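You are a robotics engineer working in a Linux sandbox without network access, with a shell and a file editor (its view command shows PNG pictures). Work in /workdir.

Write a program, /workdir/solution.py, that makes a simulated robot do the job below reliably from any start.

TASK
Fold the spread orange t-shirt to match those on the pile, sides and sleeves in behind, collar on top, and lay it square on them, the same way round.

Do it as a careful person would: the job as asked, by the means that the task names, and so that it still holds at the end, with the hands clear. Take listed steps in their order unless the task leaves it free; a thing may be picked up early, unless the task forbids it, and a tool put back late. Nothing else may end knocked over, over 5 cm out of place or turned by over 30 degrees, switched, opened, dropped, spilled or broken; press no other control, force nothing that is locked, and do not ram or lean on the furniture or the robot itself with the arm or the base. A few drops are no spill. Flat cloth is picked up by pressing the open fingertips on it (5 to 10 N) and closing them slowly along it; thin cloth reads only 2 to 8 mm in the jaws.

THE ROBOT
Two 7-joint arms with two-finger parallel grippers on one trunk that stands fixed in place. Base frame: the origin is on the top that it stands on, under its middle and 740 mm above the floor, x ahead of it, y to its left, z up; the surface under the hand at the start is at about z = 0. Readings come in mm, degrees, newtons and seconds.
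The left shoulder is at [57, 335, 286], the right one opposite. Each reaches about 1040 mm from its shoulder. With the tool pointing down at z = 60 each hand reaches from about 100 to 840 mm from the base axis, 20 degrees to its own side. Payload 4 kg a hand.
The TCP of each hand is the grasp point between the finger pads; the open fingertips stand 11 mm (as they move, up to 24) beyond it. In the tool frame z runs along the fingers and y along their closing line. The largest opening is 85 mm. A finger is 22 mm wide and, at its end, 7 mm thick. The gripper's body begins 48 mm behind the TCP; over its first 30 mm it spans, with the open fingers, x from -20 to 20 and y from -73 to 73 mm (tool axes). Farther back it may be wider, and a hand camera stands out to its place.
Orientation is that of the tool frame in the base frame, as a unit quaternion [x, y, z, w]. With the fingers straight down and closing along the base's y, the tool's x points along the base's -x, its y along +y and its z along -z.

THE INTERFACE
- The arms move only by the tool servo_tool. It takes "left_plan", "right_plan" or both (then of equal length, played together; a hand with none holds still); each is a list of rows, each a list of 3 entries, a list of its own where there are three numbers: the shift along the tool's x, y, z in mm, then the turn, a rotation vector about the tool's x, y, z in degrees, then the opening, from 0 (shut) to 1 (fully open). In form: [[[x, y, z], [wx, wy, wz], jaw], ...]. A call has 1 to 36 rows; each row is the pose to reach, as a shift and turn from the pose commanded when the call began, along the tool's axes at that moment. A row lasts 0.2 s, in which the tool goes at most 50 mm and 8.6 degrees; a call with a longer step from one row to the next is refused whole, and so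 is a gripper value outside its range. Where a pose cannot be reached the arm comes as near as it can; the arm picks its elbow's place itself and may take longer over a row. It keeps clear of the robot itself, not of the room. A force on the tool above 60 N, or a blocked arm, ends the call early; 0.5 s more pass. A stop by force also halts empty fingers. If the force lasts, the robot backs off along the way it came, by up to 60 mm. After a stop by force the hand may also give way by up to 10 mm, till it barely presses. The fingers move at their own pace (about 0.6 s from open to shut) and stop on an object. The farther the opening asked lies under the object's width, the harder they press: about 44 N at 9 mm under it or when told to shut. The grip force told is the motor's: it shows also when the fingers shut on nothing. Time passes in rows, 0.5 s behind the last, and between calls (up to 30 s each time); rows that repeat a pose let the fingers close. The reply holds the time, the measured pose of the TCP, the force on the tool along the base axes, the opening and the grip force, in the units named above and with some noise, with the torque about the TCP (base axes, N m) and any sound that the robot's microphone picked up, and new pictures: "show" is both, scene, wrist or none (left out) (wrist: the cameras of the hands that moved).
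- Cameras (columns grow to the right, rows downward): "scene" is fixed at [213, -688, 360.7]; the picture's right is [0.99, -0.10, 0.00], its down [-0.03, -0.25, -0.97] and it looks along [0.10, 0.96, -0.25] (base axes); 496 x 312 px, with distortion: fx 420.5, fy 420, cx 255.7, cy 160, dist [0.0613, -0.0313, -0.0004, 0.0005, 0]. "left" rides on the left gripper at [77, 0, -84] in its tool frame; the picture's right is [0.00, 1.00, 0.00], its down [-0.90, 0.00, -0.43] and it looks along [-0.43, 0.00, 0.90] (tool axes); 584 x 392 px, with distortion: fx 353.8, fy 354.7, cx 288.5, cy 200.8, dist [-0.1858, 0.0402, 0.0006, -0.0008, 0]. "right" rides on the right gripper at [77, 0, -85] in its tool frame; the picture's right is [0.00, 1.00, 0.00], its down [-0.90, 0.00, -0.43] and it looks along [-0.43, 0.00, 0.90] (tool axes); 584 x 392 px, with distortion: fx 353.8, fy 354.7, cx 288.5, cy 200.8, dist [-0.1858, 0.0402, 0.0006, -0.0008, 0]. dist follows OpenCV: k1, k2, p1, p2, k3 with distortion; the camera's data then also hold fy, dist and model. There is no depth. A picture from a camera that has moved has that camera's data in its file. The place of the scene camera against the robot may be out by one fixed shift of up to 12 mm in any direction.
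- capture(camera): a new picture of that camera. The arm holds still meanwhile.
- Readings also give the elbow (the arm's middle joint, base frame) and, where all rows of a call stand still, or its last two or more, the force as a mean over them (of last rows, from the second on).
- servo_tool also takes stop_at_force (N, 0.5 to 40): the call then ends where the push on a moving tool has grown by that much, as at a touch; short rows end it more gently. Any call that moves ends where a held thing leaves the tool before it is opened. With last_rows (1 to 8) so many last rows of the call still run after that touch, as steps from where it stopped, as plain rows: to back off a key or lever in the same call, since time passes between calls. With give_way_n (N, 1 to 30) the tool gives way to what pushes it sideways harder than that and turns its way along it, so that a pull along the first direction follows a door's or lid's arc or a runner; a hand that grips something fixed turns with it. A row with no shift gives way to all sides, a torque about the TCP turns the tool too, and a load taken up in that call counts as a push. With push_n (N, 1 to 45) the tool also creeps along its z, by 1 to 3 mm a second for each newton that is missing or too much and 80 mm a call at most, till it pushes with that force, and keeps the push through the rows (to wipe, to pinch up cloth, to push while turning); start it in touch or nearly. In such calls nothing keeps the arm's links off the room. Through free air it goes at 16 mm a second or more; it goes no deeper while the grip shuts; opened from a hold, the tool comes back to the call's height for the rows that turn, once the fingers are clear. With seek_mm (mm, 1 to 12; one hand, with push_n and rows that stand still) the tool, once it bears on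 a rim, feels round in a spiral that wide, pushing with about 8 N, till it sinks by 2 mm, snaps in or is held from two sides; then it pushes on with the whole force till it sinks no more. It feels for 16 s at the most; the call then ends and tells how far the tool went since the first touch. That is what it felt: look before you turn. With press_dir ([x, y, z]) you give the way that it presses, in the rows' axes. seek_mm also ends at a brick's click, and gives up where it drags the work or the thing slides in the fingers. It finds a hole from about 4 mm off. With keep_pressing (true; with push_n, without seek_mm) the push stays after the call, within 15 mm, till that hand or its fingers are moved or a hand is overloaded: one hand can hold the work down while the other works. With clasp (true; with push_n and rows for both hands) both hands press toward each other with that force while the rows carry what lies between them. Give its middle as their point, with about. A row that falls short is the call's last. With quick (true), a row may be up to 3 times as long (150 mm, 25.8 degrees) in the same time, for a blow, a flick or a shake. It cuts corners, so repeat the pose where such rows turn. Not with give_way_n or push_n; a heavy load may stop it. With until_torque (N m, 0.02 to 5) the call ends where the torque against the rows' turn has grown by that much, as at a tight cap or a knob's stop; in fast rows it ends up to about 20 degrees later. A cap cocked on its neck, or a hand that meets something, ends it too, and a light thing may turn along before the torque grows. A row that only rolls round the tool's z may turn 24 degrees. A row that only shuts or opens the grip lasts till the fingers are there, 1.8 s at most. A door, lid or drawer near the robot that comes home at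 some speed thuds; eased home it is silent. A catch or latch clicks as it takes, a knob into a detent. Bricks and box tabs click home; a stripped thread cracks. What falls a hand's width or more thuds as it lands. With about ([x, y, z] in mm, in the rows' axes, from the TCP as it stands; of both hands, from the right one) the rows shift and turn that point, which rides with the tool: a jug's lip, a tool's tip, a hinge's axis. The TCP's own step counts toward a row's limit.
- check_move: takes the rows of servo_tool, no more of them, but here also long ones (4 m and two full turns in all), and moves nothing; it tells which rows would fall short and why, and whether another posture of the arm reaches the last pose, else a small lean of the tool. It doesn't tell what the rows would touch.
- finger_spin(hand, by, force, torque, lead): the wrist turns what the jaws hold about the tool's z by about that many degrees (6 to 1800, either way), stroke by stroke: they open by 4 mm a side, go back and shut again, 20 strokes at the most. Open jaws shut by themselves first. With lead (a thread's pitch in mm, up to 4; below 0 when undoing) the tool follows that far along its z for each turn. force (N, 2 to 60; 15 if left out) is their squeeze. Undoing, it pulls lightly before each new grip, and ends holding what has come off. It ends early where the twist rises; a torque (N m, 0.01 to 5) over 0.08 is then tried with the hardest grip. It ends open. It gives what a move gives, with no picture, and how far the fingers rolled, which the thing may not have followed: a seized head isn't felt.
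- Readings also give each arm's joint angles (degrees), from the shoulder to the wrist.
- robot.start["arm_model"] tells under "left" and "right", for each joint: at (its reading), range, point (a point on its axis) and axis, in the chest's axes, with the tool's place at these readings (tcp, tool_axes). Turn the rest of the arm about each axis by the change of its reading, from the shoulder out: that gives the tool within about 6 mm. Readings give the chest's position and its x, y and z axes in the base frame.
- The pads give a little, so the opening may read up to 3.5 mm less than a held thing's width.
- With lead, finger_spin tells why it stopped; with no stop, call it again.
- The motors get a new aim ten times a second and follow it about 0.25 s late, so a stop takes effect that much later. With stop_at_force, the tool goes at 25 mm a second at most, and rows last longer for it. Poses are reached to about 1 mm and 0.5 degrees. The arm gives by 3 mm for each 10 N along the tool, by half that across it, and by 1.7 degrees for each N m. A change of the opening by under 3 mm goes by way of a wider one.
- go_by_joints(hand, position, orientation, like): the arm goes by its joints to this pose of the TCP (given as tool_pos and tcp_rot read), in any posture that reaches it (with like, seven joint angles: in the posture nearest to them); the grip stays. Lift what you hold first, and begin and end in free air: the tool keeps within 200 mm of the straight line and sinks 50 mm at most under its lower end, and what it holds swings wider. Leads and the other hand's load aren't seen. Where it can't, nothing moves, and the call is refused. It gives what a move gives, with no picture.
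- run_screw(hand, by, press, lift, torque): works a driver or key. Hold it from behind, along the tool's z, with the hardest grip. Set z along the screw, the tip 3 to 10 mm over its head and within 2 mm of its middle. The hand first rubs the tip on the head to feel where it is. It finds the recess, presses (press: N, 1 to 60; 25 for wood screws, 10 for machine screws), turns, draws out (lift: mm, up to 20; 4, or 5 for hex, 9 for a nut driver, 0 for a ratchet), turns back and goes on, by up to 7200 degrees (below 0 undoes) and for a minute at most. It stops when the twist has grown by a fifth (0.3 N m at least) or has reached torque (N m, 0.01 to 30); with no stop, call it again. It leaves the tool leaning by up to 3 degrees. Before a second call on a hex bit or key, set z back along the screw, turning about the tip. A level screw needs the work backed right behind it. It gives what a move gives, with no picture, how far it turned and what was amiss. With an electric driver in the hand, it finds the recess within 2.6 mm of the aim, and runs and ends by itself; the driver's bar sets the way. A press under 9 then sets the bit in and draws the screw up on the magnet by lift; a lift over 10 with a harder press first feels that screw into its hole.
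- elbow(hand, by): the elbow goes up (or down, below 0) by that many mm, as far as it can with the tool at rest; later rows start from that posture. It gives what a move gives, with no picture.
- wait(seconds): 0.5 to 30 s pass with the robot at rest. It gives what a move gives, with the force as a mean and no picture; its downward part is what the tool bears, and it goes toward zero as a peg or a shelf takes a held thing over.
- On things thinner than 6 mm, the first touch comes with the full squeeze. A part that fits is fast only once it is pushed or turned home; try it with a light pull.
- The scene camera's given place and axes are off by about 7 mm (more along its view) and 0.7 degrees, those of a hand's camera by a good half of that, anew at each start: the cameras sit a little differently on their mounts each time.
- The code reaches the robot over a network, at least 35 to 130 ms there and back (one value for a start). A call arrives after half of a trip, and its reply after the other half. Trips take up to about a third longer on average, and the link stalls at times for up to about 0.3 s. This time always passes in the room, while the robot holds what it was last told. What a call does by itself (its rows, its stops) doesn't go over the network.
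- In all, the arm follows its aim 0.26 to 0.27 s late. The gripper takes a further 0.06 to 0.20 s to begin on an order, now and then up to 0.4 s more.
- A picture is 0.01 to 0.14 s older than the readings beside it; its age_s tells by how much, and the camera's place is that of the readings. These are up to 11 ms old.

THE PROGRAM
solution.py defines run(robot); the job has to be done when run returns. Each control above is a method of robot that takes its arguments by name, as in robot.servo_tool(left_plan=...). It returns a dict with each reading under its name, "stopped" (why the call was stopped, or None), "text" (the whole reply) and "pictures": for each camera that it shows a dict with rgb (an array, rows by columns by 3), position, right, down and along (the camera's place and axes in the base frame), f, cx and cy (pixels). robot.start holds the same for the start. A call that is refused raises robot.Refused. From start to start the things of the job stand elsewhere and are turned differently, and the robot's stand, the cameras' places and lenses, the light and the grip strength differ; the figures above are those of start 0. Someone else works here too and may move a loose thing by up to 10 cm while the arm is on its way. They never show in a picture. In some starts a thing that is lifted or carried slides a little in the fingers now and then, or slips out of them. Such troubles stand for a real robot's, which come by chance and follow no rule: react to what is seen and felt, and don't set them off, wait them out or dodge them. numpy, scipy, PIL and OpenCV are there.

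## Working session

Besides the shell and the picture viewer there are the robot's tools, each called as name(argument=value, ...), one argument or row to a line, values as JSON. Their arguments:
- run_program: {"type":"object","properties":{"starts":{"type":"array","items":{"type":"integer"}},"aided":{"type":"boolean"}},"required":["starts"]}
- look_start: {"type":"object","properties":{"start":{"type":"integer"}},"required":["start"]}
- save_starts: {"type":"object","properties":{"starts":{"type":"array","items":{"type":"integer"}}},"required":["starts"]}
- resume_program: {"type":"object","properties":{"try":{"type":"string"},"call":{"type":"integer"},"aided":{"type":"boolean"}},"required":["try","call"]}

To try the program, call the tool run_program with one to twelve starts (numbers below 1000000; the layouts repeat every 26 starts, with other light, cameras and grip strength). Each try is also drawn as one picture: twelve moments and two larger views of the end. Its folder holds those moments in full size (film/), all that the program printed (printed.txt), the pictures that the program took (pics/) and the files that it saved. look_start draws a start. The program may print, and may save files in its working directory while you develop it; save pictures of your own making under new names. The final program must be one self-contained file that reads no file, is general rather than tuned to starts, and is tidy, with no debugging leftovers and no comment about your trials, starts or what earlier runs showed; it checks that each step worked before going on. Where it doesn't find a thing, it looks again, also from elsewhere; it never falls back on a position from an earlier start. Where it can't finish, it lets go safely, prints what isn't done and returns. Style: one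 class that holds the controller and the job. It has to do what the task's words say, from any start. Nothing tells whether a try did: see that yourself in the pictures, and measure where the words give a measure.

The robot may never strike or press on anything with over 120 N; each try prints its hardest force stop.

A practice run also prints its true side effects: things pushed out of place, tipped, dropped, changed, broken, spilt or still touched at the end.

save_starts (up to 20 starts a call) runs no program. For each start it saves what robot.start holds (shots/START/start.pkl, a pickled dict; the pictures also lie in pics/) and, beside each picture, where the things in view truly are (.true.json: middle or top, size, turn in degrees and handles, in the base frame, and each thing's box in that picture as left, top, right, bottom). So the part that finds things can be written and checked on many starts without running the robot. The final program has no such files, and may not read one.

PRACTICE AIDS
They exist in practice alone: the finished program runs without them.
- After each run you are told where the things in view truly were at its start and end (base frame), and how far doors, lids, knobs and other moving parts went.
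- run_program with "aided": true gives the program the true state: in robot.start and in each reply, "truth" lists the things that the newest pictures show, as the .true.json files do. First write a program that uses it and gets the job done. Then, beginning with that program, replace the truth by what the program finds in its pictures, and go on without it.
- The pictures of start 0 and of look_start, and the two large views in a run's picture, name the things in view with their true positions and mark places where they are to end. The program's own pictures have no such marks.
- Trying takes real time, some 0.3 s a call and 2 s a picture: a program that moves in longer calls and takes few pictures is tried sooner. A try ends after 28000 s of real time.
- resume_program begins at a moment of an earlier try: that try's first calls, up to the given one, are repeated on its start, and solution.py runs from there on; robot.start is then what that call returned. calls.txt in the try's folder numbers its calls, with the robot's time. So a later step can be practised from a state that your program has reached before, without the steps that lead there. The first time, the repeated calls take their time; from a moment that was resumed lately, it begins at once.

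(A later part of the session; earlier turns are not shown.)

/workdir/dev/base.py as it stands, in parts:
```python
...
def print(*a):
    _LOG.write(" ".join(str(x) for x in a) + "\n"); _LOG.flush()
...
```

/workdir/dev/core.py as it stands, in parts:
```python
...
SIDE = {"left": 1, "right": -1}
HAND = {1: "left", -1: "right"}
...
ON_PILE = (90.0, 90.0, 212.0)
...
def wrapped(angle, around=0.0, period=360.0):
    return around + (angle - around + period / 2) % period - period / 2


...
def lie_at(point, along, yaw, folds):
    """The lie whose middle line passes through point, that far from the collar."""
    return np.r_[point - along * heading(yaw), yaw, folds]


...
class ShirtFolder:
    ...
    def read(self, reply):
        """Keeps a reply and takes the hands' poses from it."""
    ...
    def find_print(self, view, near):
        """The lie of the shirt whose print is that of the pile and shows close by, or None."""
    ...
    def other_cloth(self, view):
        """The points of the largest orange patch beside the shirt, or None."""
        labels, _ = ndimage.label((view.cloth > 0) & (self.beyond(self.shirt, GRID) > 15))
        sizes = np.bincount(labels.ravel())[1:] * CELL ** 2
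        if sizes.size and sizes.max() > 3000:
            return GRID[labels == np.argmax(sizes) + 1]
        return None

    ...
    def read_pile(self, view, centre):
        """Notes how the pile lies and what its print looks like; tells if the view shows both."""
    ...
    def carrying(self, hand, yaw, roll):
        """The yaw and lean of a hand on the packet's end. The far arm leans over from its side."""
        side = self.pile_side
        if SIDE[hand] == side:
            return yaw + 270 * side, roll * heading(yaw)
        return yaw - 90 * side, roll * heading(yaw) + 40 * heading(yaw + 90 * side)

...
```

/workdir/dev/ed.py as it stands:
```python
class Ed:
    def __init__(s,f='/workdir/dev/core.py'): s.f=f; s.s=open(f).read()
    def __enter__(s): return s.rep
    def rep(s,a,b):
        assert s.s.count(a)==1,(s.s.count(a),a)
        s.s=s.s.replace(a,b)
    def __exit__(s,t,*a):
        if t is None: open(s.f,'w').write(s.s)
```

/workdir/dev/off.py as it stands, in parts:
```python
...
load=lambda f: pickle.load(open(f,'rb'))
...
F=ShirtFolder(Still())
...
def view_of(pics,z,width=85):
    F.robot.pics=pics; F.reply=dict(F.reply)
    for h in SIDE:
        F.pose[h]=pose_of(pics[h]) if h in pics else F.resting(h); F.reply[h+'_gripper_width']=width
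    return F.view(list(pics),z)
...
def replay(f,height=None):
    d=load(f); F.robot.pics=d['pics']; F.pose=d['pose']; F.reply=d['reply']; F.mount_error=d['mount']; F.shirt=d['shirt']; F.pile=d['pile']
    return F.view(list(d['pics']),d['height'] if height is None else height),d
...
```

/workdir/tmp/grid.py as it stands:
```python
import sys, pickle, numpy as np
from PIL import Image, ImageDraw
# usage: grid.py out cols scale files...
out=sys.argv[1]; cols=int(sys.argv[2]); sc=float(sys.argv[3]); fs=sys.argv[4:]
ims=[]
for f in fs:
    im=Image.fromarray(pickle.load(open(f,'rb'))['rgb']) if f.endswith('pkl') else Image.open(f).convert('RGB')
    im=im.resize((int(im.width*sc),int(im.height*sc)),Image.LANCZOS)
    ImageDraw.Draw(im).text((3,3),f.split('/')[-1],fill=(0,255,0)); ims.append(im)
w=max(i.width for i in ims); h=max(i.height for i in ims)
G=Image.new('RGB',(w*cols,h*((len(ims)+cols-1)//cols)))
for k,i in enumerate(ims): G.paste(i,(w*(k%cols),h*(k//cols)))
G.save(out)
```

View /workdir/tmp/o.png

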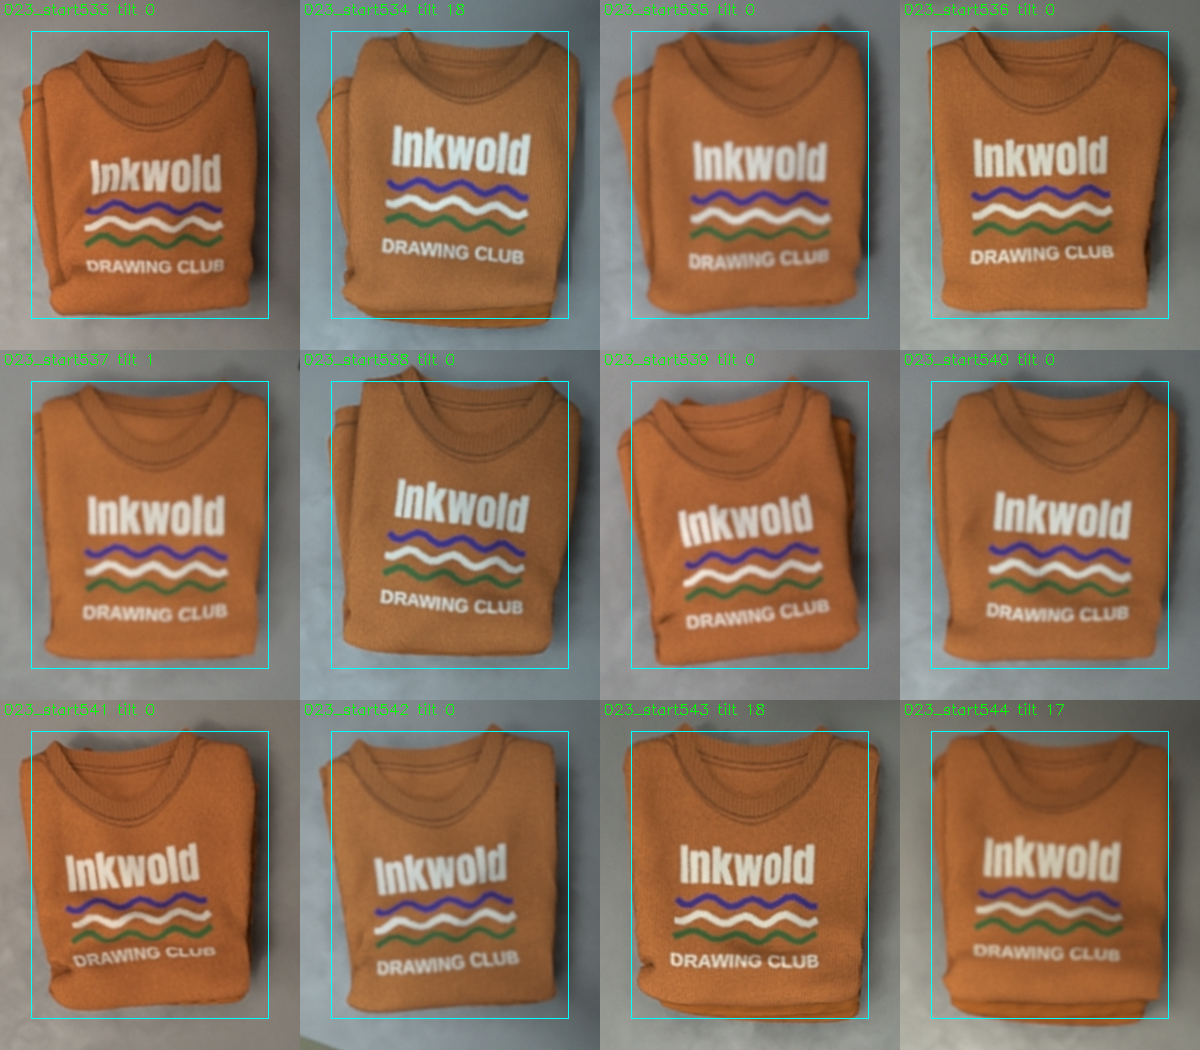

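```bash
cd /workdir; python3 - <<'E'
import sys; sys.path.insert(0,'/workdir/dev')
from ed import Ed
with Ed() as rep:
    rep("""            hand_yaw, lean = self.carrying(HAND[side], yaw, 0.0)
            grips[""","""            hand_yaw, lean = self.carrying(HAND[side], yaw, 0.0)
            # To pinch, the far hand leans just enough to keep its camera clear of the other hand.
            grips[""")
E
python3 dev/sim.py 1 9 -3 2>&1 | tail -4 | cut -c1-200; cp dev/core.py solution.py; cp dev/core.py dev/core_024.py; python3 -m pyflakes solution.py 2>&1 | head; grep -nE 'open\(|pickle|truth|print\(|import ' solution.py; awk 'length>115' solution.py | wc -l; grep -c '^class ' solution.py
```

```text
1 t 159.8 calls 71 views 13 [-1.9  2.   0. ]
9 t 154.4 calls 68 views 13 [-2.6 -0.9  0. ]
-3 t 159.0 calls 69 views 13 [-2.4  1.3 -0.1]
python3.13: No module named pyflakes
12:from types import SimpleNamespace
14:import cv2
15:import numpy as np
16:from scipy import ndimage
17:from scipy.optimize import least_squares
18:from scipy.spatial.transform import Rotation
490:    def find_print(self, view, near):
806:            pile = self.find_print(self.view([HAND[self.pile_side]], PILE_TOP), self.pile)
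833:            top = self.find_print(view, self.shirt)
878:                print(f"Not done: {', '.join(list(steps)[done:])}. Reason: {problem}")
0
1
```

run_program(
  starts=[25,547,548,549,550,551,552,553,554,555,556,557],
)

```text
start 25: the program ran to its end; ended at 206 s after 97 calls; force stops 0; side effects: none; picture: runs/024_start25/film.png
truly, at the start (base frame, mm): orange t-shirt middle [264.0, -23.0, 2.0]; folded orange t-shirt middle [301.0, 397.0, 31.0], turned 80.0 degrees; folded orange t-shirt middle [305.0, 409.0, 10.0], turned 77.0 degrees; marker pack middle [420.0, -375.0, 10.0], turned -180.0 degrees; mini eraser middle [270.0, -375.0, 10.0], turned 176.0 degrees
truly, at the end (base frame, mm): orange t-shirt middle [301.0, 400.0, 55.0]; marker pack middle [420.0, -375.0, 10.0], turned -180.0 degrees; folded orange t-shirt middle [301.0, 397.0, 31.0], turned 80.0 degrees; brown mailer right inner wall middle [395.0, -471.0, 2.0], turned to 0.0 degrees (shut 90.0, open 0.0); mini eraser middle [270.0, -375.0, 10.0], turned 176.0 degrees; brown mailer right wall top middle [395.0, -505.0, 2.0], turned to 0.0 degrees (shut 90.0, open 0.0); folded orange t-shirt middle [305.0, 409.0, 10.0], turned 77.0 degrees; brown mailer right outer wall middle [395.0, -540.0, 2.0], turned to 0.0 degrees (shut 90.0, open 0.0); brown mailer right front ear middle [487.0, -547.0, 2.0], turned to -0.0 degrees (shut 90.0, open 0.0); brown mailer right back ear middle [304.0, -547.0, 2.0], turned to 0.0 degrees (shut 90.0, open 0.0); magnet pack middle [165.0, -375.0, 9.0], turned -177.0 degrees
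truly, parts that move: brown mailer right inner wall turns from 90 (shut) to 0 (open) degrees: 0 at the start, 0 to 0 on the way, 0 at the end; brown mailer right wall top turns from 90 (shut) to 0 (open) degrees: 0 at the start, 0 to 0 on the way, 0 at the end; brown mailer right back ear turns from 90 (shut) to 0 (open) degrees: 0 at the start, 0 to 0 on the way, 0 at the end; brown mailer right lid wing turns from 90 (shut) to 0 (open) degrees: 0 at the start, 0 to 0 on the way, 0 at the end; brown mailer right outer wall turns from 90 (shut) to 0 (open) degrees: 0 at the start, 0 to 0 on the way, 0 at the end; brown mailer right front ear turns from 90 (shut) to 0 (open) degrees: -0 at the start, -0 to -0 on the way, -0 at the end; brown mailer lid turns from 90 (shut) to 0 (open) degrees: -0 at the start, -0 to -0 on the way, -0 at the end; brown mailer back wall turns from 90 (shut) to 0 (open) degrees: -0 at the start, -0 to -0 on the way, -0 at the end

start 547: the program ran to its end; ended at 198 s after 96 calls; force stops 0; side effects: none; picture: runs/024_start547/film.png
truly, at the start (base frame, mm): orange t-shirt middle [328.0, -4.0, 2.0]; marker pack middle [470.0, -425.0, 10.0], turned -180.0 degrees; mini eraser middle [320.0, -425.0, 10.0], turned 176.0 degrees; folded orange t-shirt middle [301.0, 366.0, 31.0], turned 59.0 degrees; brown mailer right inner wall middle [445.0, -521.0, 2.0], turned to 0.0 degrees (shut 90.0, open 0.0); folded orange t-shirt middle [308.0, 368.0, 10.0], turned 56.0 degrees; brown mailer right wall top middle [445.0, -555.0, 2.0], turned to 0.0 degrees (shut 90.0, open 0.0); magnet pack middle [215.0, -425.0, 9.0], turned -177.0 degrees
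truly, at the end (base frame, mm): orange t-shirt middle [306.0, 356.0, 55.0]; marker pack middle [470.0, -425.0, 10.0], turned -180.0 degrees; mini eraser middle [320.0, -425.0, 10.0], turned 176.0 degrees; folded orange t-shirt middle [301.0, 366.0, 31.0], turned 59.0 degrees; folded orange t-shirt middle [308.0, 368.0, 10.0], turned 56.0 degrees; brown mailer right inner wall middle [445.0, -521.0, 2.0], turned to 0.0 degrees (shut 90.0, open 0.0); brown mailer right wall top middle [445.0, -555.0, 2.0], turned to 0.0 degrees (shut 90.0, open 0.0); magnet pack middle [215.0, -425.0, 9.0], turned -177.0 degrees; brown mailer right outer wall middle [445.0, -590.0, 2.0], turned to 0.0 degrees (shut 90.0, open 0.0); brown mailer right back ear middle [354.0, -597.0, 2.0], turned to 0.0 degrees (shut 90.0, open 0.0); brown mailer right front ear middle [537.0, -597.0, 2.0], turned to -0.0 degrees (shut 90.0, open 0.0)
truly, parts that move: brown mailer right inner wall turns from 90 (shut) to 0 (open) degrees: 0 at the start, 0 to 0 on the way, 0 at the end; brown mailer right wall top turns from 90 (shut) to 0 (open) degrees: 0 at the start, 0 to 0 on the way, 0 at the end; brown mailer right outer wall turns from 90 (shut) to 0 (open) degrees: 0 at the start, 0 to 0 on the way, 0 at the end; brown mailer right back ear turns from 90 (shut) to 0 (open) degrees: 0 at the start, 0 to 0 on the way, 0 at the end; brown mailer right lid wing turns from 90 (shut) to 0 (open) degrees: 0 at the start, 0 to 0 on the way, 0 at the end; brown mailer right front ear turns from 90 (shut) to 0 (open) degrees: -0 at the start, -0 to -0 on the way, -0 at the end

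start 548: the program ran to its end; ended at 213 s after 97 calls; force stops 0; side effects: none; picture: runs/024_start548/film.png
truly, at the start (base frame, mm): orange t-shirt middle [304.0, -64.0, 2.0]; folded orange t-shirt middle [305.0, 359.0, 31.0], turned 62.0 degrees; folded orange t-shirt middle [312.0, 361.0, 10.0], turned 59.0 degrees; marker pack middle [470.0, -425.0, 10.0], turned -180.0 degrees; mini eraser middle [320.0, -425.0, 10.0], turned 176.0 degrees; brown mailer right inner wall middle [445.0, -521.0, 2.0], turned to 0.0 degrees (shut 90.0, open 0.0)
truly, at the end (base frame, mm): orange t-shirt middle [313.0, 357.0, 54.0]; marker pack middle [470.0, -425.0, 10.0], turned -180.0 degrees; mini eraser middle [320.0, -425.0, 10.0], turned 176.0 degrees; folded orange t-shirt middle [305.0, 359.0, 31.0], turned 62.0 degrees; folded orange t-shirt middle [312.0, 361.0, 10.0], turned 59.0 degrees; brown mailer right inner wall middle [445.0, -521.0, 2.0], turned to 0.0 degrees (shut 90.0, open 0.0); brown mailer right wall top middle [445.0, -555.0, 2.0], turned to 0.0 degrees (shut 90.0, open 0.0); magnet pack middle [215.0, -425.0, 9.0], turned -177.0 degrees; brown mailer right outer wall middle [445.0, -590.0, 2.0], turned to 0.0 degrees (shut 90.0, open 0.0); brown mailer right back ear middle [354.0, -597.0, 2.0], turned to 0.0 degrees (shut 90.0, open 0.0); brown mailer right front ear middle [537.0, -597.0, 2.0], turned to -0.0 degrees (shut 90.0, open 0.0)
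truly, parts that move: brown mailer right inner wall turns from 90 (shut) to 0 (open) degrees: 0 at the start, 0 to 0 on the way, 0 at the end; brown mailer right wall top turns from 90 (shut) to 0 (open) degrees: 0 at the start, 0 to 0 on the way, 0 at the end; brown mailer right outer wall turns from 90 (shut) to 0 (open) degrees: 0 at the start, 0 to 0 on the way, 0 at the end; brown mailer right lid wing turns from 90 (shut) to 0 (open) degrees: 0 at the start, 0 to 0 on the way, 0 at the end; brown mailer right back ear turns from 90 (shut) to 0 (open) degrees: 0 at the start, 0 to 0 on the way, 0 at the end; brown mailer right front ear turns from 90 (shut) to 0 (open) degrees: -0 at the start, -0 to -0 on the way, -0 at the end; brown mailer lid turns from 90 (shut) to 0 (open) degrees: -0 at the start, -0 to -0 on the way, -0 at the end; brown mailer tuck flap turns from 90 (shut) to 0 (open) degrees: -0 at the start, -0 to -0 on the way, -0 at the end

start 549: the program ran to its end; ended at 201 s after 95 calls; force stops 0; side effects: none; picture: runs/024_start549/film.png
truly, at the start (base frame, mm): orange t-shirt middle [297.0, -73.0, 2.0]; mini eraser middle [320.0, -475.0, 10.0], turned 176.0 degrees; marker pack middle [470.0, -475.0, 10.0], turned -180.0 degrees; magnet pack middle [215.0, -475.0, 9.0], turned -177.0 degrees; folded orange t-shirt middle [338.0, 378.0, 31.0], turned 100.0 degrees; brown mailer right inner wall middle [445.0, -571.0, 2.0], turned to 0.0 degrees (shut 90.0, open 0.0)
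truly, at the end (base frame, mm): orange t-shirt middle [339.0, 374.0, 56.0]; marker pack middle [470.0, -475.0, 10.0], turned -180.0 degrees; folded orange t-shirt middle [338.0, 378.0, 31.0], turned 100.0 degrees; mini eraser middle [320.0, -475.0, 10.0], turned 176.0 degrees; folded orange t-shirt middle [336.0, 380.0, 10.0], turned 97.0 degrees; brown mailer right inner wall middle [445.0, -571.0, 2.0], turned to 0.0 degrees (shut 90.0, open 0.0); magnet pack middle [215.0, -475.0, 9.0], turned -177.0 degrees; brown mailer right wall top middle [445.0, -605.0, 2.0], turned to 0.0 degrees (shut 90.0, open 0.0); brown mailer right outer wall middle [445.0, -640.0, 2.0], turned to 0.0 degrees (shut 90.0, open 0.0)
truly, parts that move: brown mailer right inner wall turns from 90 (shut) to 0 (open) degrees: 0 at the start, 0 to 0 on the way, 0 at the end; brown mailer right wall top turns from 90 (shut) to 0 (open) degrees: 0 at the start, 0 to 0 on the way, 0 at the end; brown mailer right lid wing turns from 90 (shut) to 0 (open) degrees: 0 at the start, 0 to 0 on the way, 0 at the end; brown mailer right back ear turns from 90 (shut) to 0 (open) degrees: 0 at the start, 0 to 0 on the way, 0 at the end; brown mailer right outer wall turns from 90 (shut) to 0 (open) degrees: 0 at the start, 0 to 0 on the way, 0 at the end

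start 550: the program ran to its end; ended at 228 s after 96 calls; force stops 0; side effects: none; picture: runs/024_start550/film.png
truly, at the start (base frame, mm): orange t-shirt middle [296.0, -57.0, 2.0]; marker pack middle [470.0, -475.0, 10.0], turned -180.0 degrees; mini eraser middle [320.0, -475.0, 10.0], turned 176.0 degrees; brown mailer right inner wall middle [445.0, -571.0, 2.0], turned to 0.0 degrees (shut 90.0, open 0.0); brown mailer right wall top middle [445.0, -605.0, 2.0], turned to 0.0 degrees (shut 90.0, open 0.0); folded orange t-shirt middle [311.0, 382.0, 31.0], turned 83.0 degrees; magnet pack middle [215.0, -475.0, 9.0], turned -177.0 degrees; folded orange t-shirt middle [314.0, 397.0, 10.0], turned 80.0 degrees; brown mailer right outer wall middle [445.0, -640.0, 2.0], turned to 0.0 degrees (shut 90.0, open 0.0); brown mailer right front ear middle [537.0, -647.0, 2.0], turned to -0.0 degrees (shut 90.0, open 0.0); brown mailer right back ear middle [354.0, -647.0, 2.0], turned to 0.0 degrees (shut 90.0, open 0.0)
truly, at the end (base frame, mm): orange t-shirt middle [314.0, 382.0, 57.0]; marker pack middle [470.0, -475.0, 10.0], turned -180.0 degrees; folded orange t-shirt middle [311.0, 382.0, 31.0], turned 83.0 degrees; mini eraser middle [320.0, -475.0, 10.0], turned 176.0 degrees; folded orange t-shirt middle [314.0, 397.0, 10.0], turned 80.0 degrees; brown mailer right inner wall middle [445.0, -571.0, 2.0], turned to 0.0 degrees (shut 90.0, open 0.0); magnet pack middle [215.0, -475.0, 9.0], turned -177.0 degrees; brown mailer right wall top middle [445.0, -605.0, 2.0], turned to 0.0 degrees (shut 90.0, open 0.0); brown mailer right outer wall middle [445.0, -640.0, 2.0], turned to 0.0 degrees (shut 90.0, open 0.0)
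truly, parts that move: brown mailer right inner wall turns from 90 (shut) to 0 (open) degrees: 0 at the start, 0 to 0 on the way, 0 at the end; brown mailer right wall top turns from 90 (shut) to 0 (open) degrees: 0 at the start, 0 to 0 on the way, 0 at the end; brown mailer right outer wall turns from 90 (shut) to 0 (open) degrees: 0 at the start, 0 to 0 on the way, 0 at the end; brown mailer right front ear turns from 90 (shut) to 0 (open) degrees: -0 at the start, -0 to -0 on the way, -0 at the end; brown mailer right back ear turns from 90 (shut) to 0 (open) degrees: 0 at the start, 0 to 0 on the way, 0 at the end; brown mailer right lid wing turns from 90 (shut) to 0 (open) degrees: 0 at the start, 0 to 0 on the way, 0 at the end

start 551: the program ran to its end; ended at 212 s after 98 calls; force stops 0; side effects: none; picture: runs/024_start551/film.png
truly, at the start (base frame, mm): orange t-shirt middle [269.0, 43.0, 2.0]; marker pack middle [470.0, -325.0, 10.0], turned -180.0 degrees; mini eraser middle [320.0, -325.0, 10.0], turned 176.0 degrees; folded orange t-shirt middle [248.0, 521.0, 31.0], turned 123.0 degrees; folded orange t-shirt middle [245.0, 532.0, 10.0], turned 120.0 degrees; brown mailer right inner wall middle [445.0, -421.0, 2.0], turned to 0.0 degrees (shut 90.0, open 0.0)
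truly, at the end (base frame, mm): orange t-shirt middle [267.0, 524.0, 56.0]; marker pack middle [470.0, -325.0, 10.0], turned -180.0 degrees; mini eraser middle [320.0, -325.0, 10.0], turned 176.0 degrees; brown mailer right inner wall middle [445.0, -421.0, 2.0], turned to 0.0 degrees (shut 90.0, open 0.0); brown mailer right wall top middle [445.0, -455.0, 2.0], turned to 0.0 degrees (shut 90.0, open 0.0); folded orange t-shirt middle [248.0, 521.0, 31.0], turned 123.0 degrees; brown mailer right outer wall middle [445.0, -490.0, 2.0], turned to 0.0 degrees (shut 90.0, open 0.0); brown mailer right back ear middle [353.0, -497.0, 2.0], turned to 0.0 degrees (shut 90.0, open 0.0); folded orange t-shirt middle [245.0, 532.0, 10.0], turned 120.0 degrees; brown mailer right front ear middle [537.0, -497.0, 2.0], turned to -0.0 degrees (shut 90.0, open 0.0); magnet pack middle [215.0, -325.0, 9.0], turned -177.0 degrees; brown mailer right lid wing middle [260.0, -509.0, 2.0], turned to 0.0 degrees (shut 90.0, open 0.0); brown mailer middle [445.0, -620.0, 2.0], turned 90.0 degrees; brown mailer back wall middle [352.0, -620.0, 2.0], turned to -0.0 degrees (shut 90.0, open 0.0); brown mailer front wall middle [538.0, -620.0, 2.0], turned to 0.0 degrees (shut 90.0, open 0.0)
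truly, parts that move: brown mailer right inner wall turns from 90 (shut) to 0 (open) degrees: 0 at the start, 0 to 0 on the way, 0 at the end; brown mailer right wall top turns from 90 (shut) to 0 (open) degrees: 0 at the start, 0 to 0 on the way, 0 at the end; brown mailer right back ear turns from 90 (shut) to 0 (open) degrees: 0 at the start, 0 to 0 on the way, 0 at the end; brown mailer right lid wing turns from 90 (shut) to 0 (open) degrees: 0 at the start, 0 to 0 on the way, 0 at the end; brown mailer right outer wall turns from 90 (shut) to 0 (open) degrees: 0 at the start, 0 to 0 on the way, 0 at the end; brown mailer right front ear turns from 90 (shut) to 0 (open) degrees: -0 at the start, -0 to -0 on the way, -0 at the end; brown mailer lid turns from 90 (shut) to 0 (open) degrees: -0 at the start, -0 to -0 on the way, -0 at the end; brown mailer back wall turns from 90 (shut) to 0 (open) degrees: -0 at the start, -0 to -0 on the way, -0 at the end

start 552: the program ran to its end; ended at 205 s after 96 calls; force stops 0; side effects: none; picture: runs/024_start552/film.png
truly, at the start (base frame, mm): orange t-shirt middle [307.0, 58.0, 2.0]; folded orange t-shirt middle [247.0, 517.0, 31.0], turned 80.0 degrees; folded orange t-shirt middle [250.0, 529.0, 10.0], turned 77.0 degrees; mini eraser middle [320.0, -325.0, 10.0], turned 176.0 degrees; marker pack middle [470.0, -325.0, 10.0], turned -180.0 degrees
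truly, at the end (base frame, mm): orange t-shirt middle [256.0, 514.0, 56.0]; marker pack middle [470.0, -325.0, 10.0], turned -180.0 degrees; mini eraser middle [320.0, -325.0, 10.0], turned 176.0 degrees; brown mailer right inner wall middle [445.0, -421.0, 2.0], turned to 0.0 degrees (shut 90.0, open 0.0); folded orange t-shirt middle [247.0, 517.0, 31.0], turned 80.0 degrees; brown mailer right wall top middle [445.0, -455.0, 2.0], turned to 0.0 degrees (shut 90.0, open 0.0); brown mailer right outer wall middle [445.0, -490.0, 2.0], turned to 0.0 degrees (shut 90.0, open 0.0); folded orange t-shirt middle [250.0, 529.0, 10.0], turned 77.0 degrees; brown mailer right back ear middle [353.0, -498.0, 2.0], turned to 0.0 degrees (shut 90.0, open 0.0); brown mailer right front ear middle [537.0, -498.0, 2.0], turned to -0.0 degrees (shut 90.0, open 0.0); magnet pack middle [215.0, -325.0, 9.0], turned -177.0 degrees; brown mailer right lid wing middle [260.0, -510.0, 2.0], turned to 0.0 degrees (shut 90.0, open 0.0); brown mailer middle [445.0, -620.0, 2.0], turned 90.0 degrees; brown mailer back wall middle [352.0, -620.0, 2.0], turned to -0.0 degrees (shut 90.0, open 0.0); brown mailer front wall middle [538.0, -620.0, 2.0], turned to 0.0 degrees (shut 90.0, open 0.0)
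truly, parts that move: brown mailer right inner wall turns from 90 (shut) to 0 (open) degrees: 0 at the start, 0 to 0 on the way, 0 at the end; brown mailer right wall top turns from 90 (shut) to 0 (open) degrees: 0 at the start, 0 to 0 on the way, 0 at the end; brown mailer right back ear turns from 90 (shut) to 0 (open) degrees: 0 at the start, 0 to 0 on the way, 0 at the end; brown mailer right lid wing turns from 90 (shut) to 0 (open) degrees: 0 at the start, 0 to 0 on the way, 0 at the end; brown mailer right outer wall turns from 90 (shut) to 0 (open) degrees: 0 at the start, 0 to 0 on the way, 0 at the end; brown mailer right front ear turns from 90 (shut) to 0 (open) degrees: -0 at the start, -0 to -0 on the way, -0 at the end; brown mailer back wall turns from 90 (shut) to 0 (open) degrees: -0 at the start, -0 to -0 on the way, -0 at the end; brown mailer front wall turns from 90 (shut) to 0 (open) degrees: 0 at the start, 0 to 0 on the way, 0 at the end

start 553: the program ran to its end; ended at 195 s after 96 calls; force stops 0; side effects: none; picture: runs/024_start553/film.png
truly, at the start (base frame, mm): orange t-shirt middle [278.0, 56.0, 2.0]; folded orange t-shirt middle [357.0, 452.0, 31.0], turned 67.0 degrees; folded orange t-shirt middle [363.0, 454.0, 10.0], turned 65.0 degrees; marker pack middle [470.0, -325.0, 10.0], turned -180.0 degrees; mini eraser middle [320.0, -325.0, 10.0], turned 176.0 degrees; magnet pack middle [215.0, -325.0, 9.0], turned -177.0 degrees; brown mailer right inner wall middle [445.0, -421.0, 2.0], turned to 0.0 degrees (shut 90.0, open 0.0)
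truly, at the end (base frame, mm): orange t-shirt middle [365.0, 448.0, 55.0]; marker pack middle [470.0, -325.0, 10.0], turned -180.0 degrees; brown mailer right inner wall middle [445.0, -421.0, 2.0], turned to 0.0 degrees (shut 90.0, open 0.0); mini eraser middle [320.0, -325.0, 10.0], turned 176.0 degrees; brown mailer right wall top middle [445.0, -455.0, 2.0], turned to 0.0 degrees (shut 90.0, open 0.0); brown mailer right outer wall middle [445.0, -490.0, 2.0], turned to 0.0 degrees (shut 90.0, open 0.0); brown mailer right back ear middle [353.0, -498.0, 2.0], turned to 0.0 degrees (shut 90.0, open 0.0); brown mailer right front ear middle [537.0, -498.0, 2.0], turned to -0.0 degrees (shut 90.0, open 0.0); magnet pack middle [215.0, -325.0, 9.0], turned -177.0 degrees; brown mailer right lid wing middle [260.0, -510.0, 2.0], turned to 0.0 degrees (shut 90.0, open 0.0); brown mailer middle [445.0, -620.0, 2.0], turned 90.0 degrees; brown mailer back wall middle [352.0, -620.0, 2.0], turned to -0.0 degrees (shut 90.0, open 0.0); brown mailer front wall middle [538.0, -620.0, 2.0], turned to 0.0 degrees (shut 90.0, open 0.0)
truly, parts that move: brown mailer right inner wall turns from 90 (shut) to 0 (open) degrees: 0 at the start, 0 to 0 on the way, 0 at the end; brown mailer right wall top turns from 90 (shut) to 0 (open) degrees: 0 at the start, 0 to 0 on the way, 0 at the end; brown mailer right back ear turns from 90 (shut) to 0 (open) degrees: 0 at the start, 0 to 0 on the way, 0 at the end; brown mailer right lid wing turns from 90 (shut) to 0 (open) degrees: 0 at the start, 0 to 0 on the way, 0 at the end; brown mailer right outer wall turns from 90 (shut) to 0 (open) degrees: 0 at the start, 0 to 0 on the way, 0 at the end; brown mailer right front ear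 turns from 90 (shut) to 0 (open) degrees: -0 at the start, -0 to -0 on the way, -0 at the end; brown mailer lid turns from 90 (shut) to 0 (open) degrees: -0 at the start, -0 to -0 on the way, -0 at the end; brown mailer back wall turns from 90 (shut) to 0 (open) degrees: -0 at the start, -0 to -0 on the way, -0 at the end

start 554: the program ran to its end; ended at 196 s after 96 calls; force stops 0; side effects: none; picture: runs/024_start554/film.png
truly, at the start (base frame, mm): orange t-shirt middle [286.0, -64.0, 2.0]; marker pack middle [470.0, -475.0, 10.0], turned -180.0 degrees; folded orange t-shirt middle [378.0, 298.0, 31.0], turned 109.0 degrees; folded orange t-shirt middle [375.0, 303.0, 10.0], turned 106.0 degrees; mini eraser middle [320.0, -475.0, 10.0], turned 176.0 degrees; brown mailer right inner wall middle [445.0, -571.0, 2.0], turned to 0.0 degrees (shut 90.0, open 0.0); magnet pack middle [215.0, -475.0, 9.0], turned -177.0 degrees; brown mailer right wall top middle [445.0, -605.0, 2.0], turned to 0.0 degrees (shut 90.0, open 0.0)
truly, at the end (base frame, mm): orange t-shirt middle [382.0, 297.0, 55.0]; marker pack middle [470.0, -475.0, 10.0], turned -180.0 degrees; folded orange t-shirt middle [378.0, 298.0, 31.0], turned 109.0 degrees; mini eraser middle [320.0, -475.0, 10.0], turned 176.0 degrees; folded orange t-shirt middle [375.0, 303.0, 10.0], turned 106.0 degrees; brown mailer right inner wall middle [445.0, -571.0, 2.0], turned to 0.0 degrees (shut 90.0, open 0.0); magnet pack middle [215.0, -475.0, 9.0], turned -177.0 degrees; brown mailer right wall top middle [445.0, -605.0, 2.0], turned to 0.0 degrees (shut 90.0, open 0.0); brown mailer right outer wall middle [445.0, -640.0, 2.0], turned to 0.0 degrees (shut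 90.0, open 0.0)
truly, parts that move: brown mailer right inner wall turns from 90 (shut) to 0 (open) degrees: 0 at the start, 0 to 0 on the way, 0 at the end; brown mailer right wall top turns from 90 (shut) to 0 (open) degrees: 0 at the start, 0 to 0 on the way, 0 at the end; brown mailer right back ear turns from 90 (shut) to 0 (open) degrees: 0 at the start, 0 to 0 on the way, 0 at the end; brown mailer right lid wing turns from 90 (shut) to 0 (open) degrees: 0 at the start, 0 to 0 on the way, 0 at the end; brown mailer right outer wall turns from 90 (shut) to 0 (open) degrees: 0 at the start, 0 to 0 on the way, 0 at the end

start 555: the program ran to its end; ended at 198 s after 94 calls; force stops 0; side effects: none; picture: runs/024_start555/film.png
truly, at the start (base frame, mm): orange t-shirt middle [284.0, 35.0, 2.0]; marker pack middle [470.0, -375.0, 10.0], turned -180.0 degrees; mini eraser middle [320.0, -375.0, 10.0], turned 176.0 degrees; folded orange t-shirt middle [383.0, 459.0, 31.0], turned 123.0 degrees; folded orange t-shirt middle [381.0, 470.0, 10.0], turned 121.0 degrees; magnet pack middle [215.0, -375.0, 9.0], turned -177.0 degrees; brown mailer right inner wall middle [445.0, -471.0, 2.0], turned to 0.0 degrees (shut 90.0, open 0.0)
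truly, at the end (base frame, mm): orange t-shirt middle [401.0, 462.0, 55.0]; marker pack middle [470.0, -375.0, 10.0], turned -180.0 degrees; mini eraser middle [320.0, -375.0, 10.0], turned 176.0 degrees; brown mailer right inner wall middle [445.0, -471.0, 2.0], turned to 0.0 degrees (shut 90.0, open 0.0); folded orange t-shirt middle [383.0, 459.0, 31.0], turned 123.0 degrees; brown mailer right wall top middle [445.0, -505.0, 2.0], turned to 0.0 degrees (shut 90.0, open 0.0); folded orange t-shirt middle [381.0, 470.0, 10.0], turned 121.0 degrees; brown mailer right outer wall middle [445.0, -540.0, 2.0], turned to 0.0 degrees (shut 90.0, open 0.0); magnet pack middle [215.0, -375.0, 9.0], turned -177.0 degrees; brown mailer right back ear middle [354.0, -547.0, 2.0], turned to 0.0 degrees (shut 90.0, open 0.0); brown mailer right front ear middle [537.0, -547.0, 2.0], turned to -0.0 degrees (shut 90.0, open 0.0); brown mailer right lid wing middle [260.0, -559.0, 2.0], turned to 0.0 degrees (shut 90.0, open 0.0)
truly, parts that move: brown mailer right inner wall turns from 90 (shut) to 0 (open) degrees: 0 at the start, 0 to 0 on the way, 0 at the end; brown mailer right wall top turns from 90 (shut) to 0 (open) degrees: 0 at the start, 0 to 0 on the way, 0 at the end; brown mailer right back ear turns from 90 (shut) to 0 (open) degrees: 0 at the start, 0 to 0 on the way, 0 at the end; brown mailer right lid wing turns from 90 (shut) to 0 (open) degrees: 0 at the start, 0 to 0 on the way, 0 at the end; brown mailer right outer wall turns from 90 (shut) to 0 (open) degrees: 0 at the start, 0 to 0 on the way, 0 at the end; brown mailer right front ear turns from 90 (shut) to 0 (open) degrees: -0 at the start, -0 to -0 on the way, -0 at the end

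start 556: the program ran to its end; ended at 199 s after 97 calls; force stops 0; side effects: none; picture: runs/024_start556/film.png
truly, at the start (base frame, mm): orange t-shirt middle [269.0, 36.0, 2.0]; folded orange t-shirt middle [237.0, 510.0, 31.0], turned 77.0 degrees; mini eraser middle [320.0, -325.0, 10.0], turned 176.0 degrees; folded orange t-shirt middle [241.0, 520.0, 10.0], turned 74.0 degrees; marker pack middle [470.0, -325.0, 10.0], turned -180.0 degrees; magnet pack middle [215.0, -325.0, 9.0], turned -177.0 degrees
truly, at the end (base frame, mm): orange t-shirt middle [242.0, 505.0, 54.0]; marker pack middle [470.0, -325.0, 10.0], turned -180.0 degrees; brown mailer right inner wall middle [445.0, -421.0, 2.0], turned to 0.0 degrees (shut 90.0, open 0.0); mini eraser middle [320.0, -325.0, 10.0], turned 176.0 degrees; brown mailer right wall top middle [445.0, -455.0, 2.0], turned to 0.0 degrees (shut 90.0, open 0.0); folded orange t-shirt middle [237.0, 510.0, 31.0], turned 77.0 degrees; brown mailer right outer wall middle [445.0, -490.0, 2.0], turned to 0.0 degrees (shut 90.0, open 0.0); brown mailer right back ear middle [353.0, -498.0, 2.0], turned to 0.0 degrees (shut 90.0, open 0.0); folded orange t-shirt middle [241.0, 520.0, 10.0], turned 74.0 degrees; brown mailer right front ear middle [537.0, -498.0, 2.0], turned to -0.0 degrees (shut 90.0, open 0.0); magnet pack middle [215.0, -325.0, 9.0], turned -177.0 degrees; brown mailer right lid wing middle [260.0, -510.0, 2.0], turned to 0.0 degrees (shut 90.0, open 0.0); brown mailer middle [445.0, -620.0, 2.0], turned 90.0 degrees; brown mailer back wall middle [352.0, -620.0, 2.0], turned to -0.0 degrees (shut 90.0, open 0.0); brown mailer front wall middle [538.0, -620.0, 2.0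], turned to 0.0 degrees (shut 90.0, open 0.0)
truly, parts that move: brown mailer right inner wall turns from 90 (shut) to 0 (open) degrees: 0 at the start, 0 to 0 on the way, 0 at the end; brown mailer right lid wing turns from 90 (shut) to 0 (open) degrees: 0 at the start, 0 to 0 on the way, 0 at the end; brown mailer right back ear turns from 90 (shut) to 0 (open) degrees: 0 at the start, 0 to 0 on the way, 0 at the end; brown mailer right wall top turns from 90 (shut) to 0 (open) degrees: 0 at the start, 0 to 0 on the way, 0 at the end; brown mailer right outer wall turns from 90 (shut) to 0 (open) degrees: 0 at the start, 0 to 0 on the way, 0 at the end; brown mailer right front ear turns from 90 (shut) to 0 (open) degrees: -0 at the start, -0 to -0 on the way, -0 at the end; brown mailer tuck flap turns from 90 (shut) to 0 (open) degrees: -0 at the start, -0 to -0 on the way, -0 at the end; brown mailer lid turns from 90 (shut) to 0 (open) degrees: -0 at the start, -0 to -0 on the way, -0 at the end

start 557: the program ran to its end; ended at 204 s after 96 calls; force stops 0; side effects: none; picture: runs/024_start557/film.png
truly, at the start (base frame, mm): orange t-shirt middle [307.0, -64.0, 2.0]; folded orange t-shirt middle [291.0, 332.0, 31.0], turned 102.0 degrees; marker pack middle [470.0, -425.0, 10.0], turned -180.0 degrees; folded orange t-shirt middle [289.0, 334.0, 10.0], turned 99.0 degrees; brown mailer right inner wall middle [445.0, -521.0, 2.0], turned to 0.0 degrees (shut 90.0, open 0.0); brown mailer right wall top middle [445.0, -555.0, 2.0], turned to 0.0 degrees (shut 90.0, open 0.0)
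truly, at the end (base frame, mm): orange t-shirt middle [304.0, 328.0, 55.0]; marker pack middle [470.0, -425.0, 10.0], turned -180.0 degrees; mini eraser middle [320.0, -425.0, 10.0], turned 176.0 degrees; folded orange t-shirt middle [291.0, 332.0, 31.0], turned 102.0 degrees; folded orange t-shirt middle [289.0, 334.0, 10.0], turned 99.0 degrees; brown mailer right inner wall middle [445.0, -521.0, 2.0], turned to 0.0 degrees (shut 90.0, open 0.0); brown mailer right wall top middle [445.0, -555.0, 2.0], turned to 0.0 degrees (shut 90.0, open 0.0); magnet pack middle [215.0, -425.0, 9.0], turned -177.0 degrees; brown mailer right outer wall middle [445.0, -590.0, 2.0], turned to 0.0 degrees (shut 90.0, open 0.0); brown mailer right back ear middle [354.0, -597.0, 2.0], turned to 0.0 degrees (shut 90.0, open 0.0); brown mailer right front ear middle [537.0, -597.0, 2.0], turned to -0.0 degrees (shut 90.0, open 0.0)
truly, parts that move: brown mailer right inner wall turns from 90 (shut) to 0 (open) degrees: 0 at the start, 0 to 0 on the way, 0 at the end; brown mailer right wall top turns from 90 (shut) to 0 (open) degrees: 0 at the start, 0 to 0 on the way, 0 at the end; brown mailer right lid wing turns from 90 (shut) to 0 (open) degrees: 0 at the start, 0 to 0 on the way, 0 at the end; brown mailer right back ear turns from 90 (shut) to 0 (open) degrees: 0 at the start, 0 to 0 on the way, 0 at the end; brown mailer right outer wall turns from 90 (shut) to 0 (open) degrees: 0 at the start, 0 to 0 on the way, 0 at the end; brown mailer right front ear turns from 90 (shut) to 0 (open) degrees: -0 at the start, -0 to -0 on the way, -0 at the end; brown mailer lid turns from 90 (shut) to 0 (open) degrees: -0 at the start, -0 to -0 on the way, -0 at the end; brown mailer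 tuck flap turns from 90 (shut) to 0 (open) degrees: -0 at the start, -0 to -0 on the way, -0 at the end
```

```bash
cd /workdir; cmp solution.py dev/core.py && echo same; for r in runs/024_*; do echo -n "$r: "; wc -c < $r/printed.txt; done; cat tmp/fin2.py; python3 tmp/fin2.py 024 25:301,397,80 547:301,366,59 548:305,359,62 549:338,378,100 550:311,382,83 551:248,521,123 552:247,517,80 553:357,452,67 554:378,298,109 555:383,459,123 556:237,510,77 557:291,332,102
```

```text
same
runs/024_start25: 0
runs/024_start547: 0
runs/024_start548: 0
runs/024_start549: 0
runs/024_start550: 0
runs/024_start551: 0
runs/024_start552: 0
runs/024_start553: 0
runs/024_start554: 0
runs/024_start555: 0
runs/024_start556: 0
runs/024_start557: 0
"""final stacks from the program's last picture, laid flat round the TRUE pile (given as start:x,y,turned)"""
import sys; sys.path.insert(0,'/workdir/dev')
from off import *
from PIL import Image
def pic(f):
    p={k:(np.array(v) if isinstance(v,list) else v) for k,v in json.load(open(f[:-4]+'.json')).items()}; p['rgb']=np.array(Image.open(f).convert('RGB')); return p
ims=[]; batch=sys.argv[1]
for a in sys.argv[2:]:
    n,t=a.split(':'); x,y,turn=map(float,t.split(','))
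    f=sorted(glob.glob(f'/workdir/runs/{batch}_start{n}/pics/*_left.png'))[-1]; p=pic(f)
    im=flat(p,(x,y),turn-90,60,half=(140,120),res=0.96).copy()
    im=np.clip(im*(150/np.percentile(im,80)),0,255).astype('u1')
    cv2.rectangle(im,(int((120-94.5)/.96),int((140-114.5)/.96)),(int((120+94.5)/.96),int((140+114.5)/.96)),(0,255,255),1)
    cv2.putText(im,f"{n} tilt {np.degrees(np.arccos(-p['along'][2])):.0f}",(3,14),0,.5,(0,255,0)); ims.append(im)
sheet('/workdir/tmp/o.png',ims,5 if len(ims)!=12 else 4)
```

View /workdir/tmp/o.png

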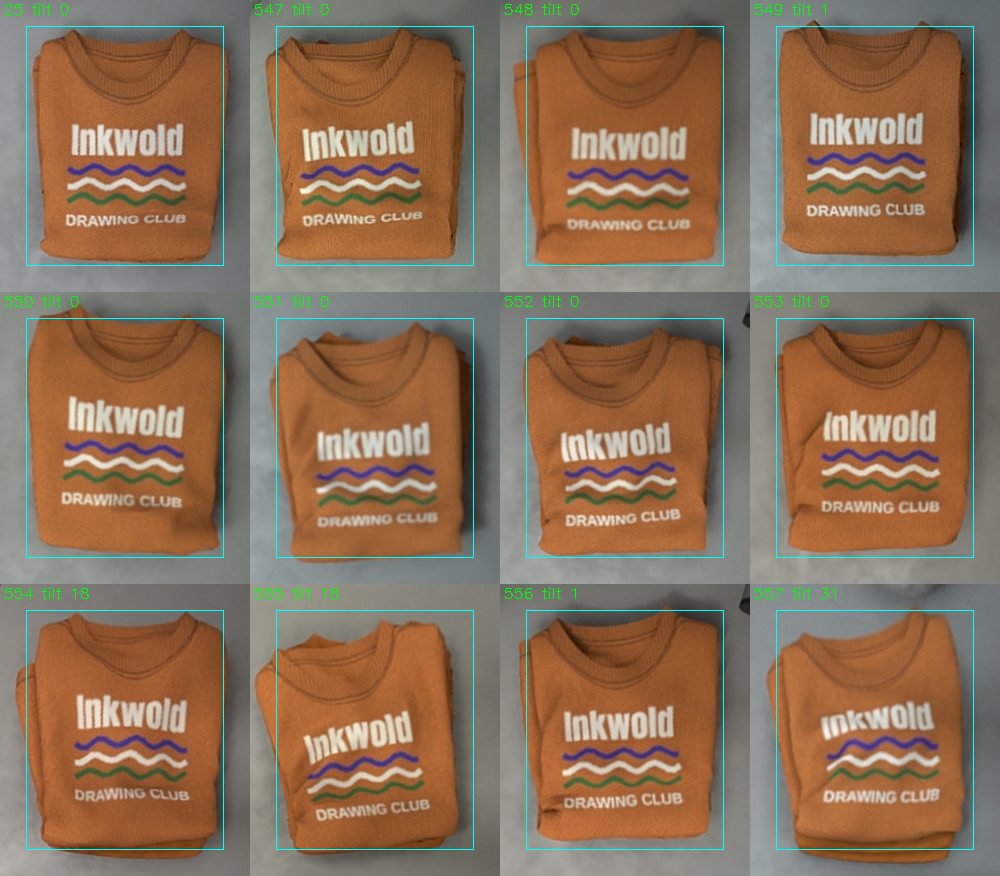

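```bash
cd /workdir; cat > tmp/meas.py <<'E'
import sys; sys.path.insert(0,'/workdir/dev')
from off import *
from PIL import Image
def pic(f):
    p={k:(np.array(v) if isinstance(v,list) else v) for k,v in json.load(open(f[:-4]+'.json')).items()}; p['rgb']=np.array(Image.open(f).convert('RGB')); return p
T={25:(301,397,80,301,400),547:(301,366,59,306,356),548:(305,359,62,313,357),549:(338,378,100,339,374),550:(311,382,83,314,382),551:(248,521,123,267,524),552:(247,517,80,256,514),553:(357,452,67,365,448),554:(378,298,109,382,297),555:(383,459,123,401,462),556:(237,510,77,242,505),557:(291,332,102,304,328)}
v,d=replay('/workdir/runs/023_start535/v09.pkl'); F.pile_side=1; assert F.read_pile(v,F.other_cloth(v).mean(axis=0)); print('reference pile',F.pile[2],'true',97-90)
F.mount_error={h:np.zeros(3) for h in SIDE}
for n,(x,y,t,ex,ey) in T.items():
    f=sorted(glob.glob(f'/workdir/runs/024_start{n}/pics/*_left.png'))[-1]
    v=view_of({'left':pic(f)},62.0)
    top=F.find_print(v,lie_at(np.array([x,y],float),106,t-90,ON_PILE))
    c=open(f'/workdir/runs/024_start{n}/calls.txt').read()
    print(n,'middle off %.0f mm'%np.hypot(ex-x,ey-y),'turn %.1f'%wrapped(top[2]-(t-90)),'captures',c.count('capture'))
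E
python3 tmp/meas.py; python3 tmp/grid.py tmp/o.png 3 1.0 $(for n in 555 551 557; do ls runs/024_start$n/film/11_*; done) $(for n in 555 551 557; do ls runs/024_start$n/pics/*_left.png | tail -1; done)
```

```text
reference pile 6.83731357120314 true 7
25 middle off 3 mm turn -1.5 captures 21
547 middle off 11 mm turn 1.5 captures 21
548 middle off 8 mm turn -1.5 captures 21
549 middle off 4 mm turn -1.0 captures 21
550 middle off 3 mm turn -4.5 captures 21
551 middle off 19 mm turn 2.0 captures 21
552 middle off 9 mm turn 3.5 captures 21
553 middle off 9 mm turn -1.5 captures 21
554 middle off 4 mm turn -2.5 captures 21
555 middle off 18 mm turn 8.5 captures 21
556 middle off 7 mm turn 2.0 captures 22
557 middle off 14 mm turn 2.0 captures 21
```

View /workdir/tmp/o.png

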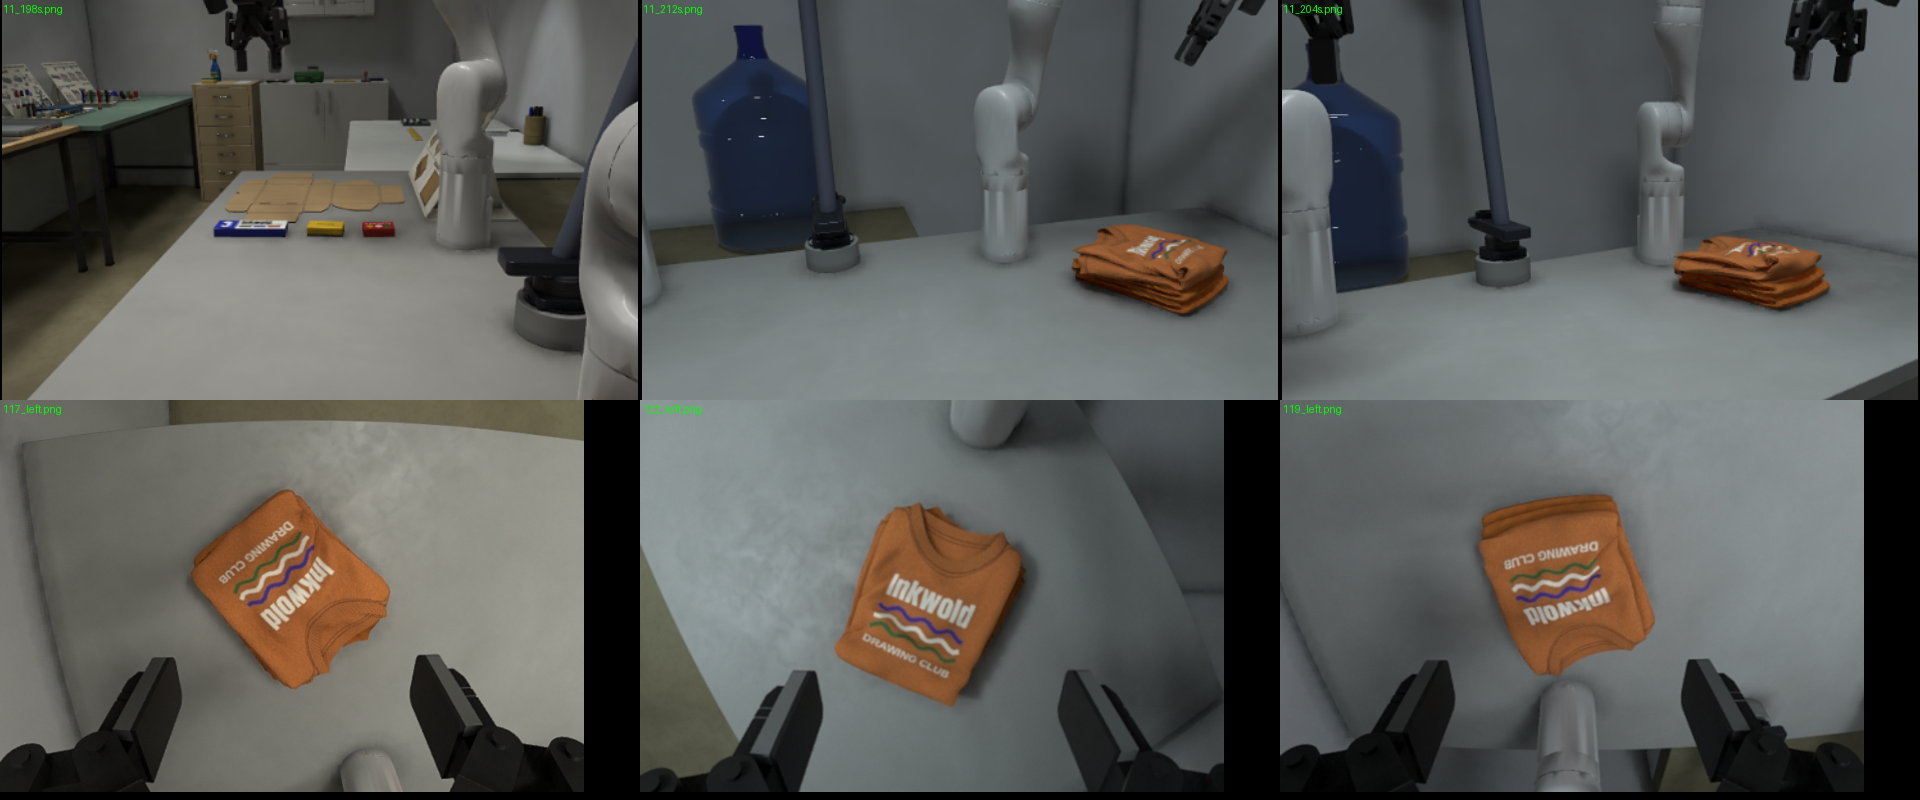

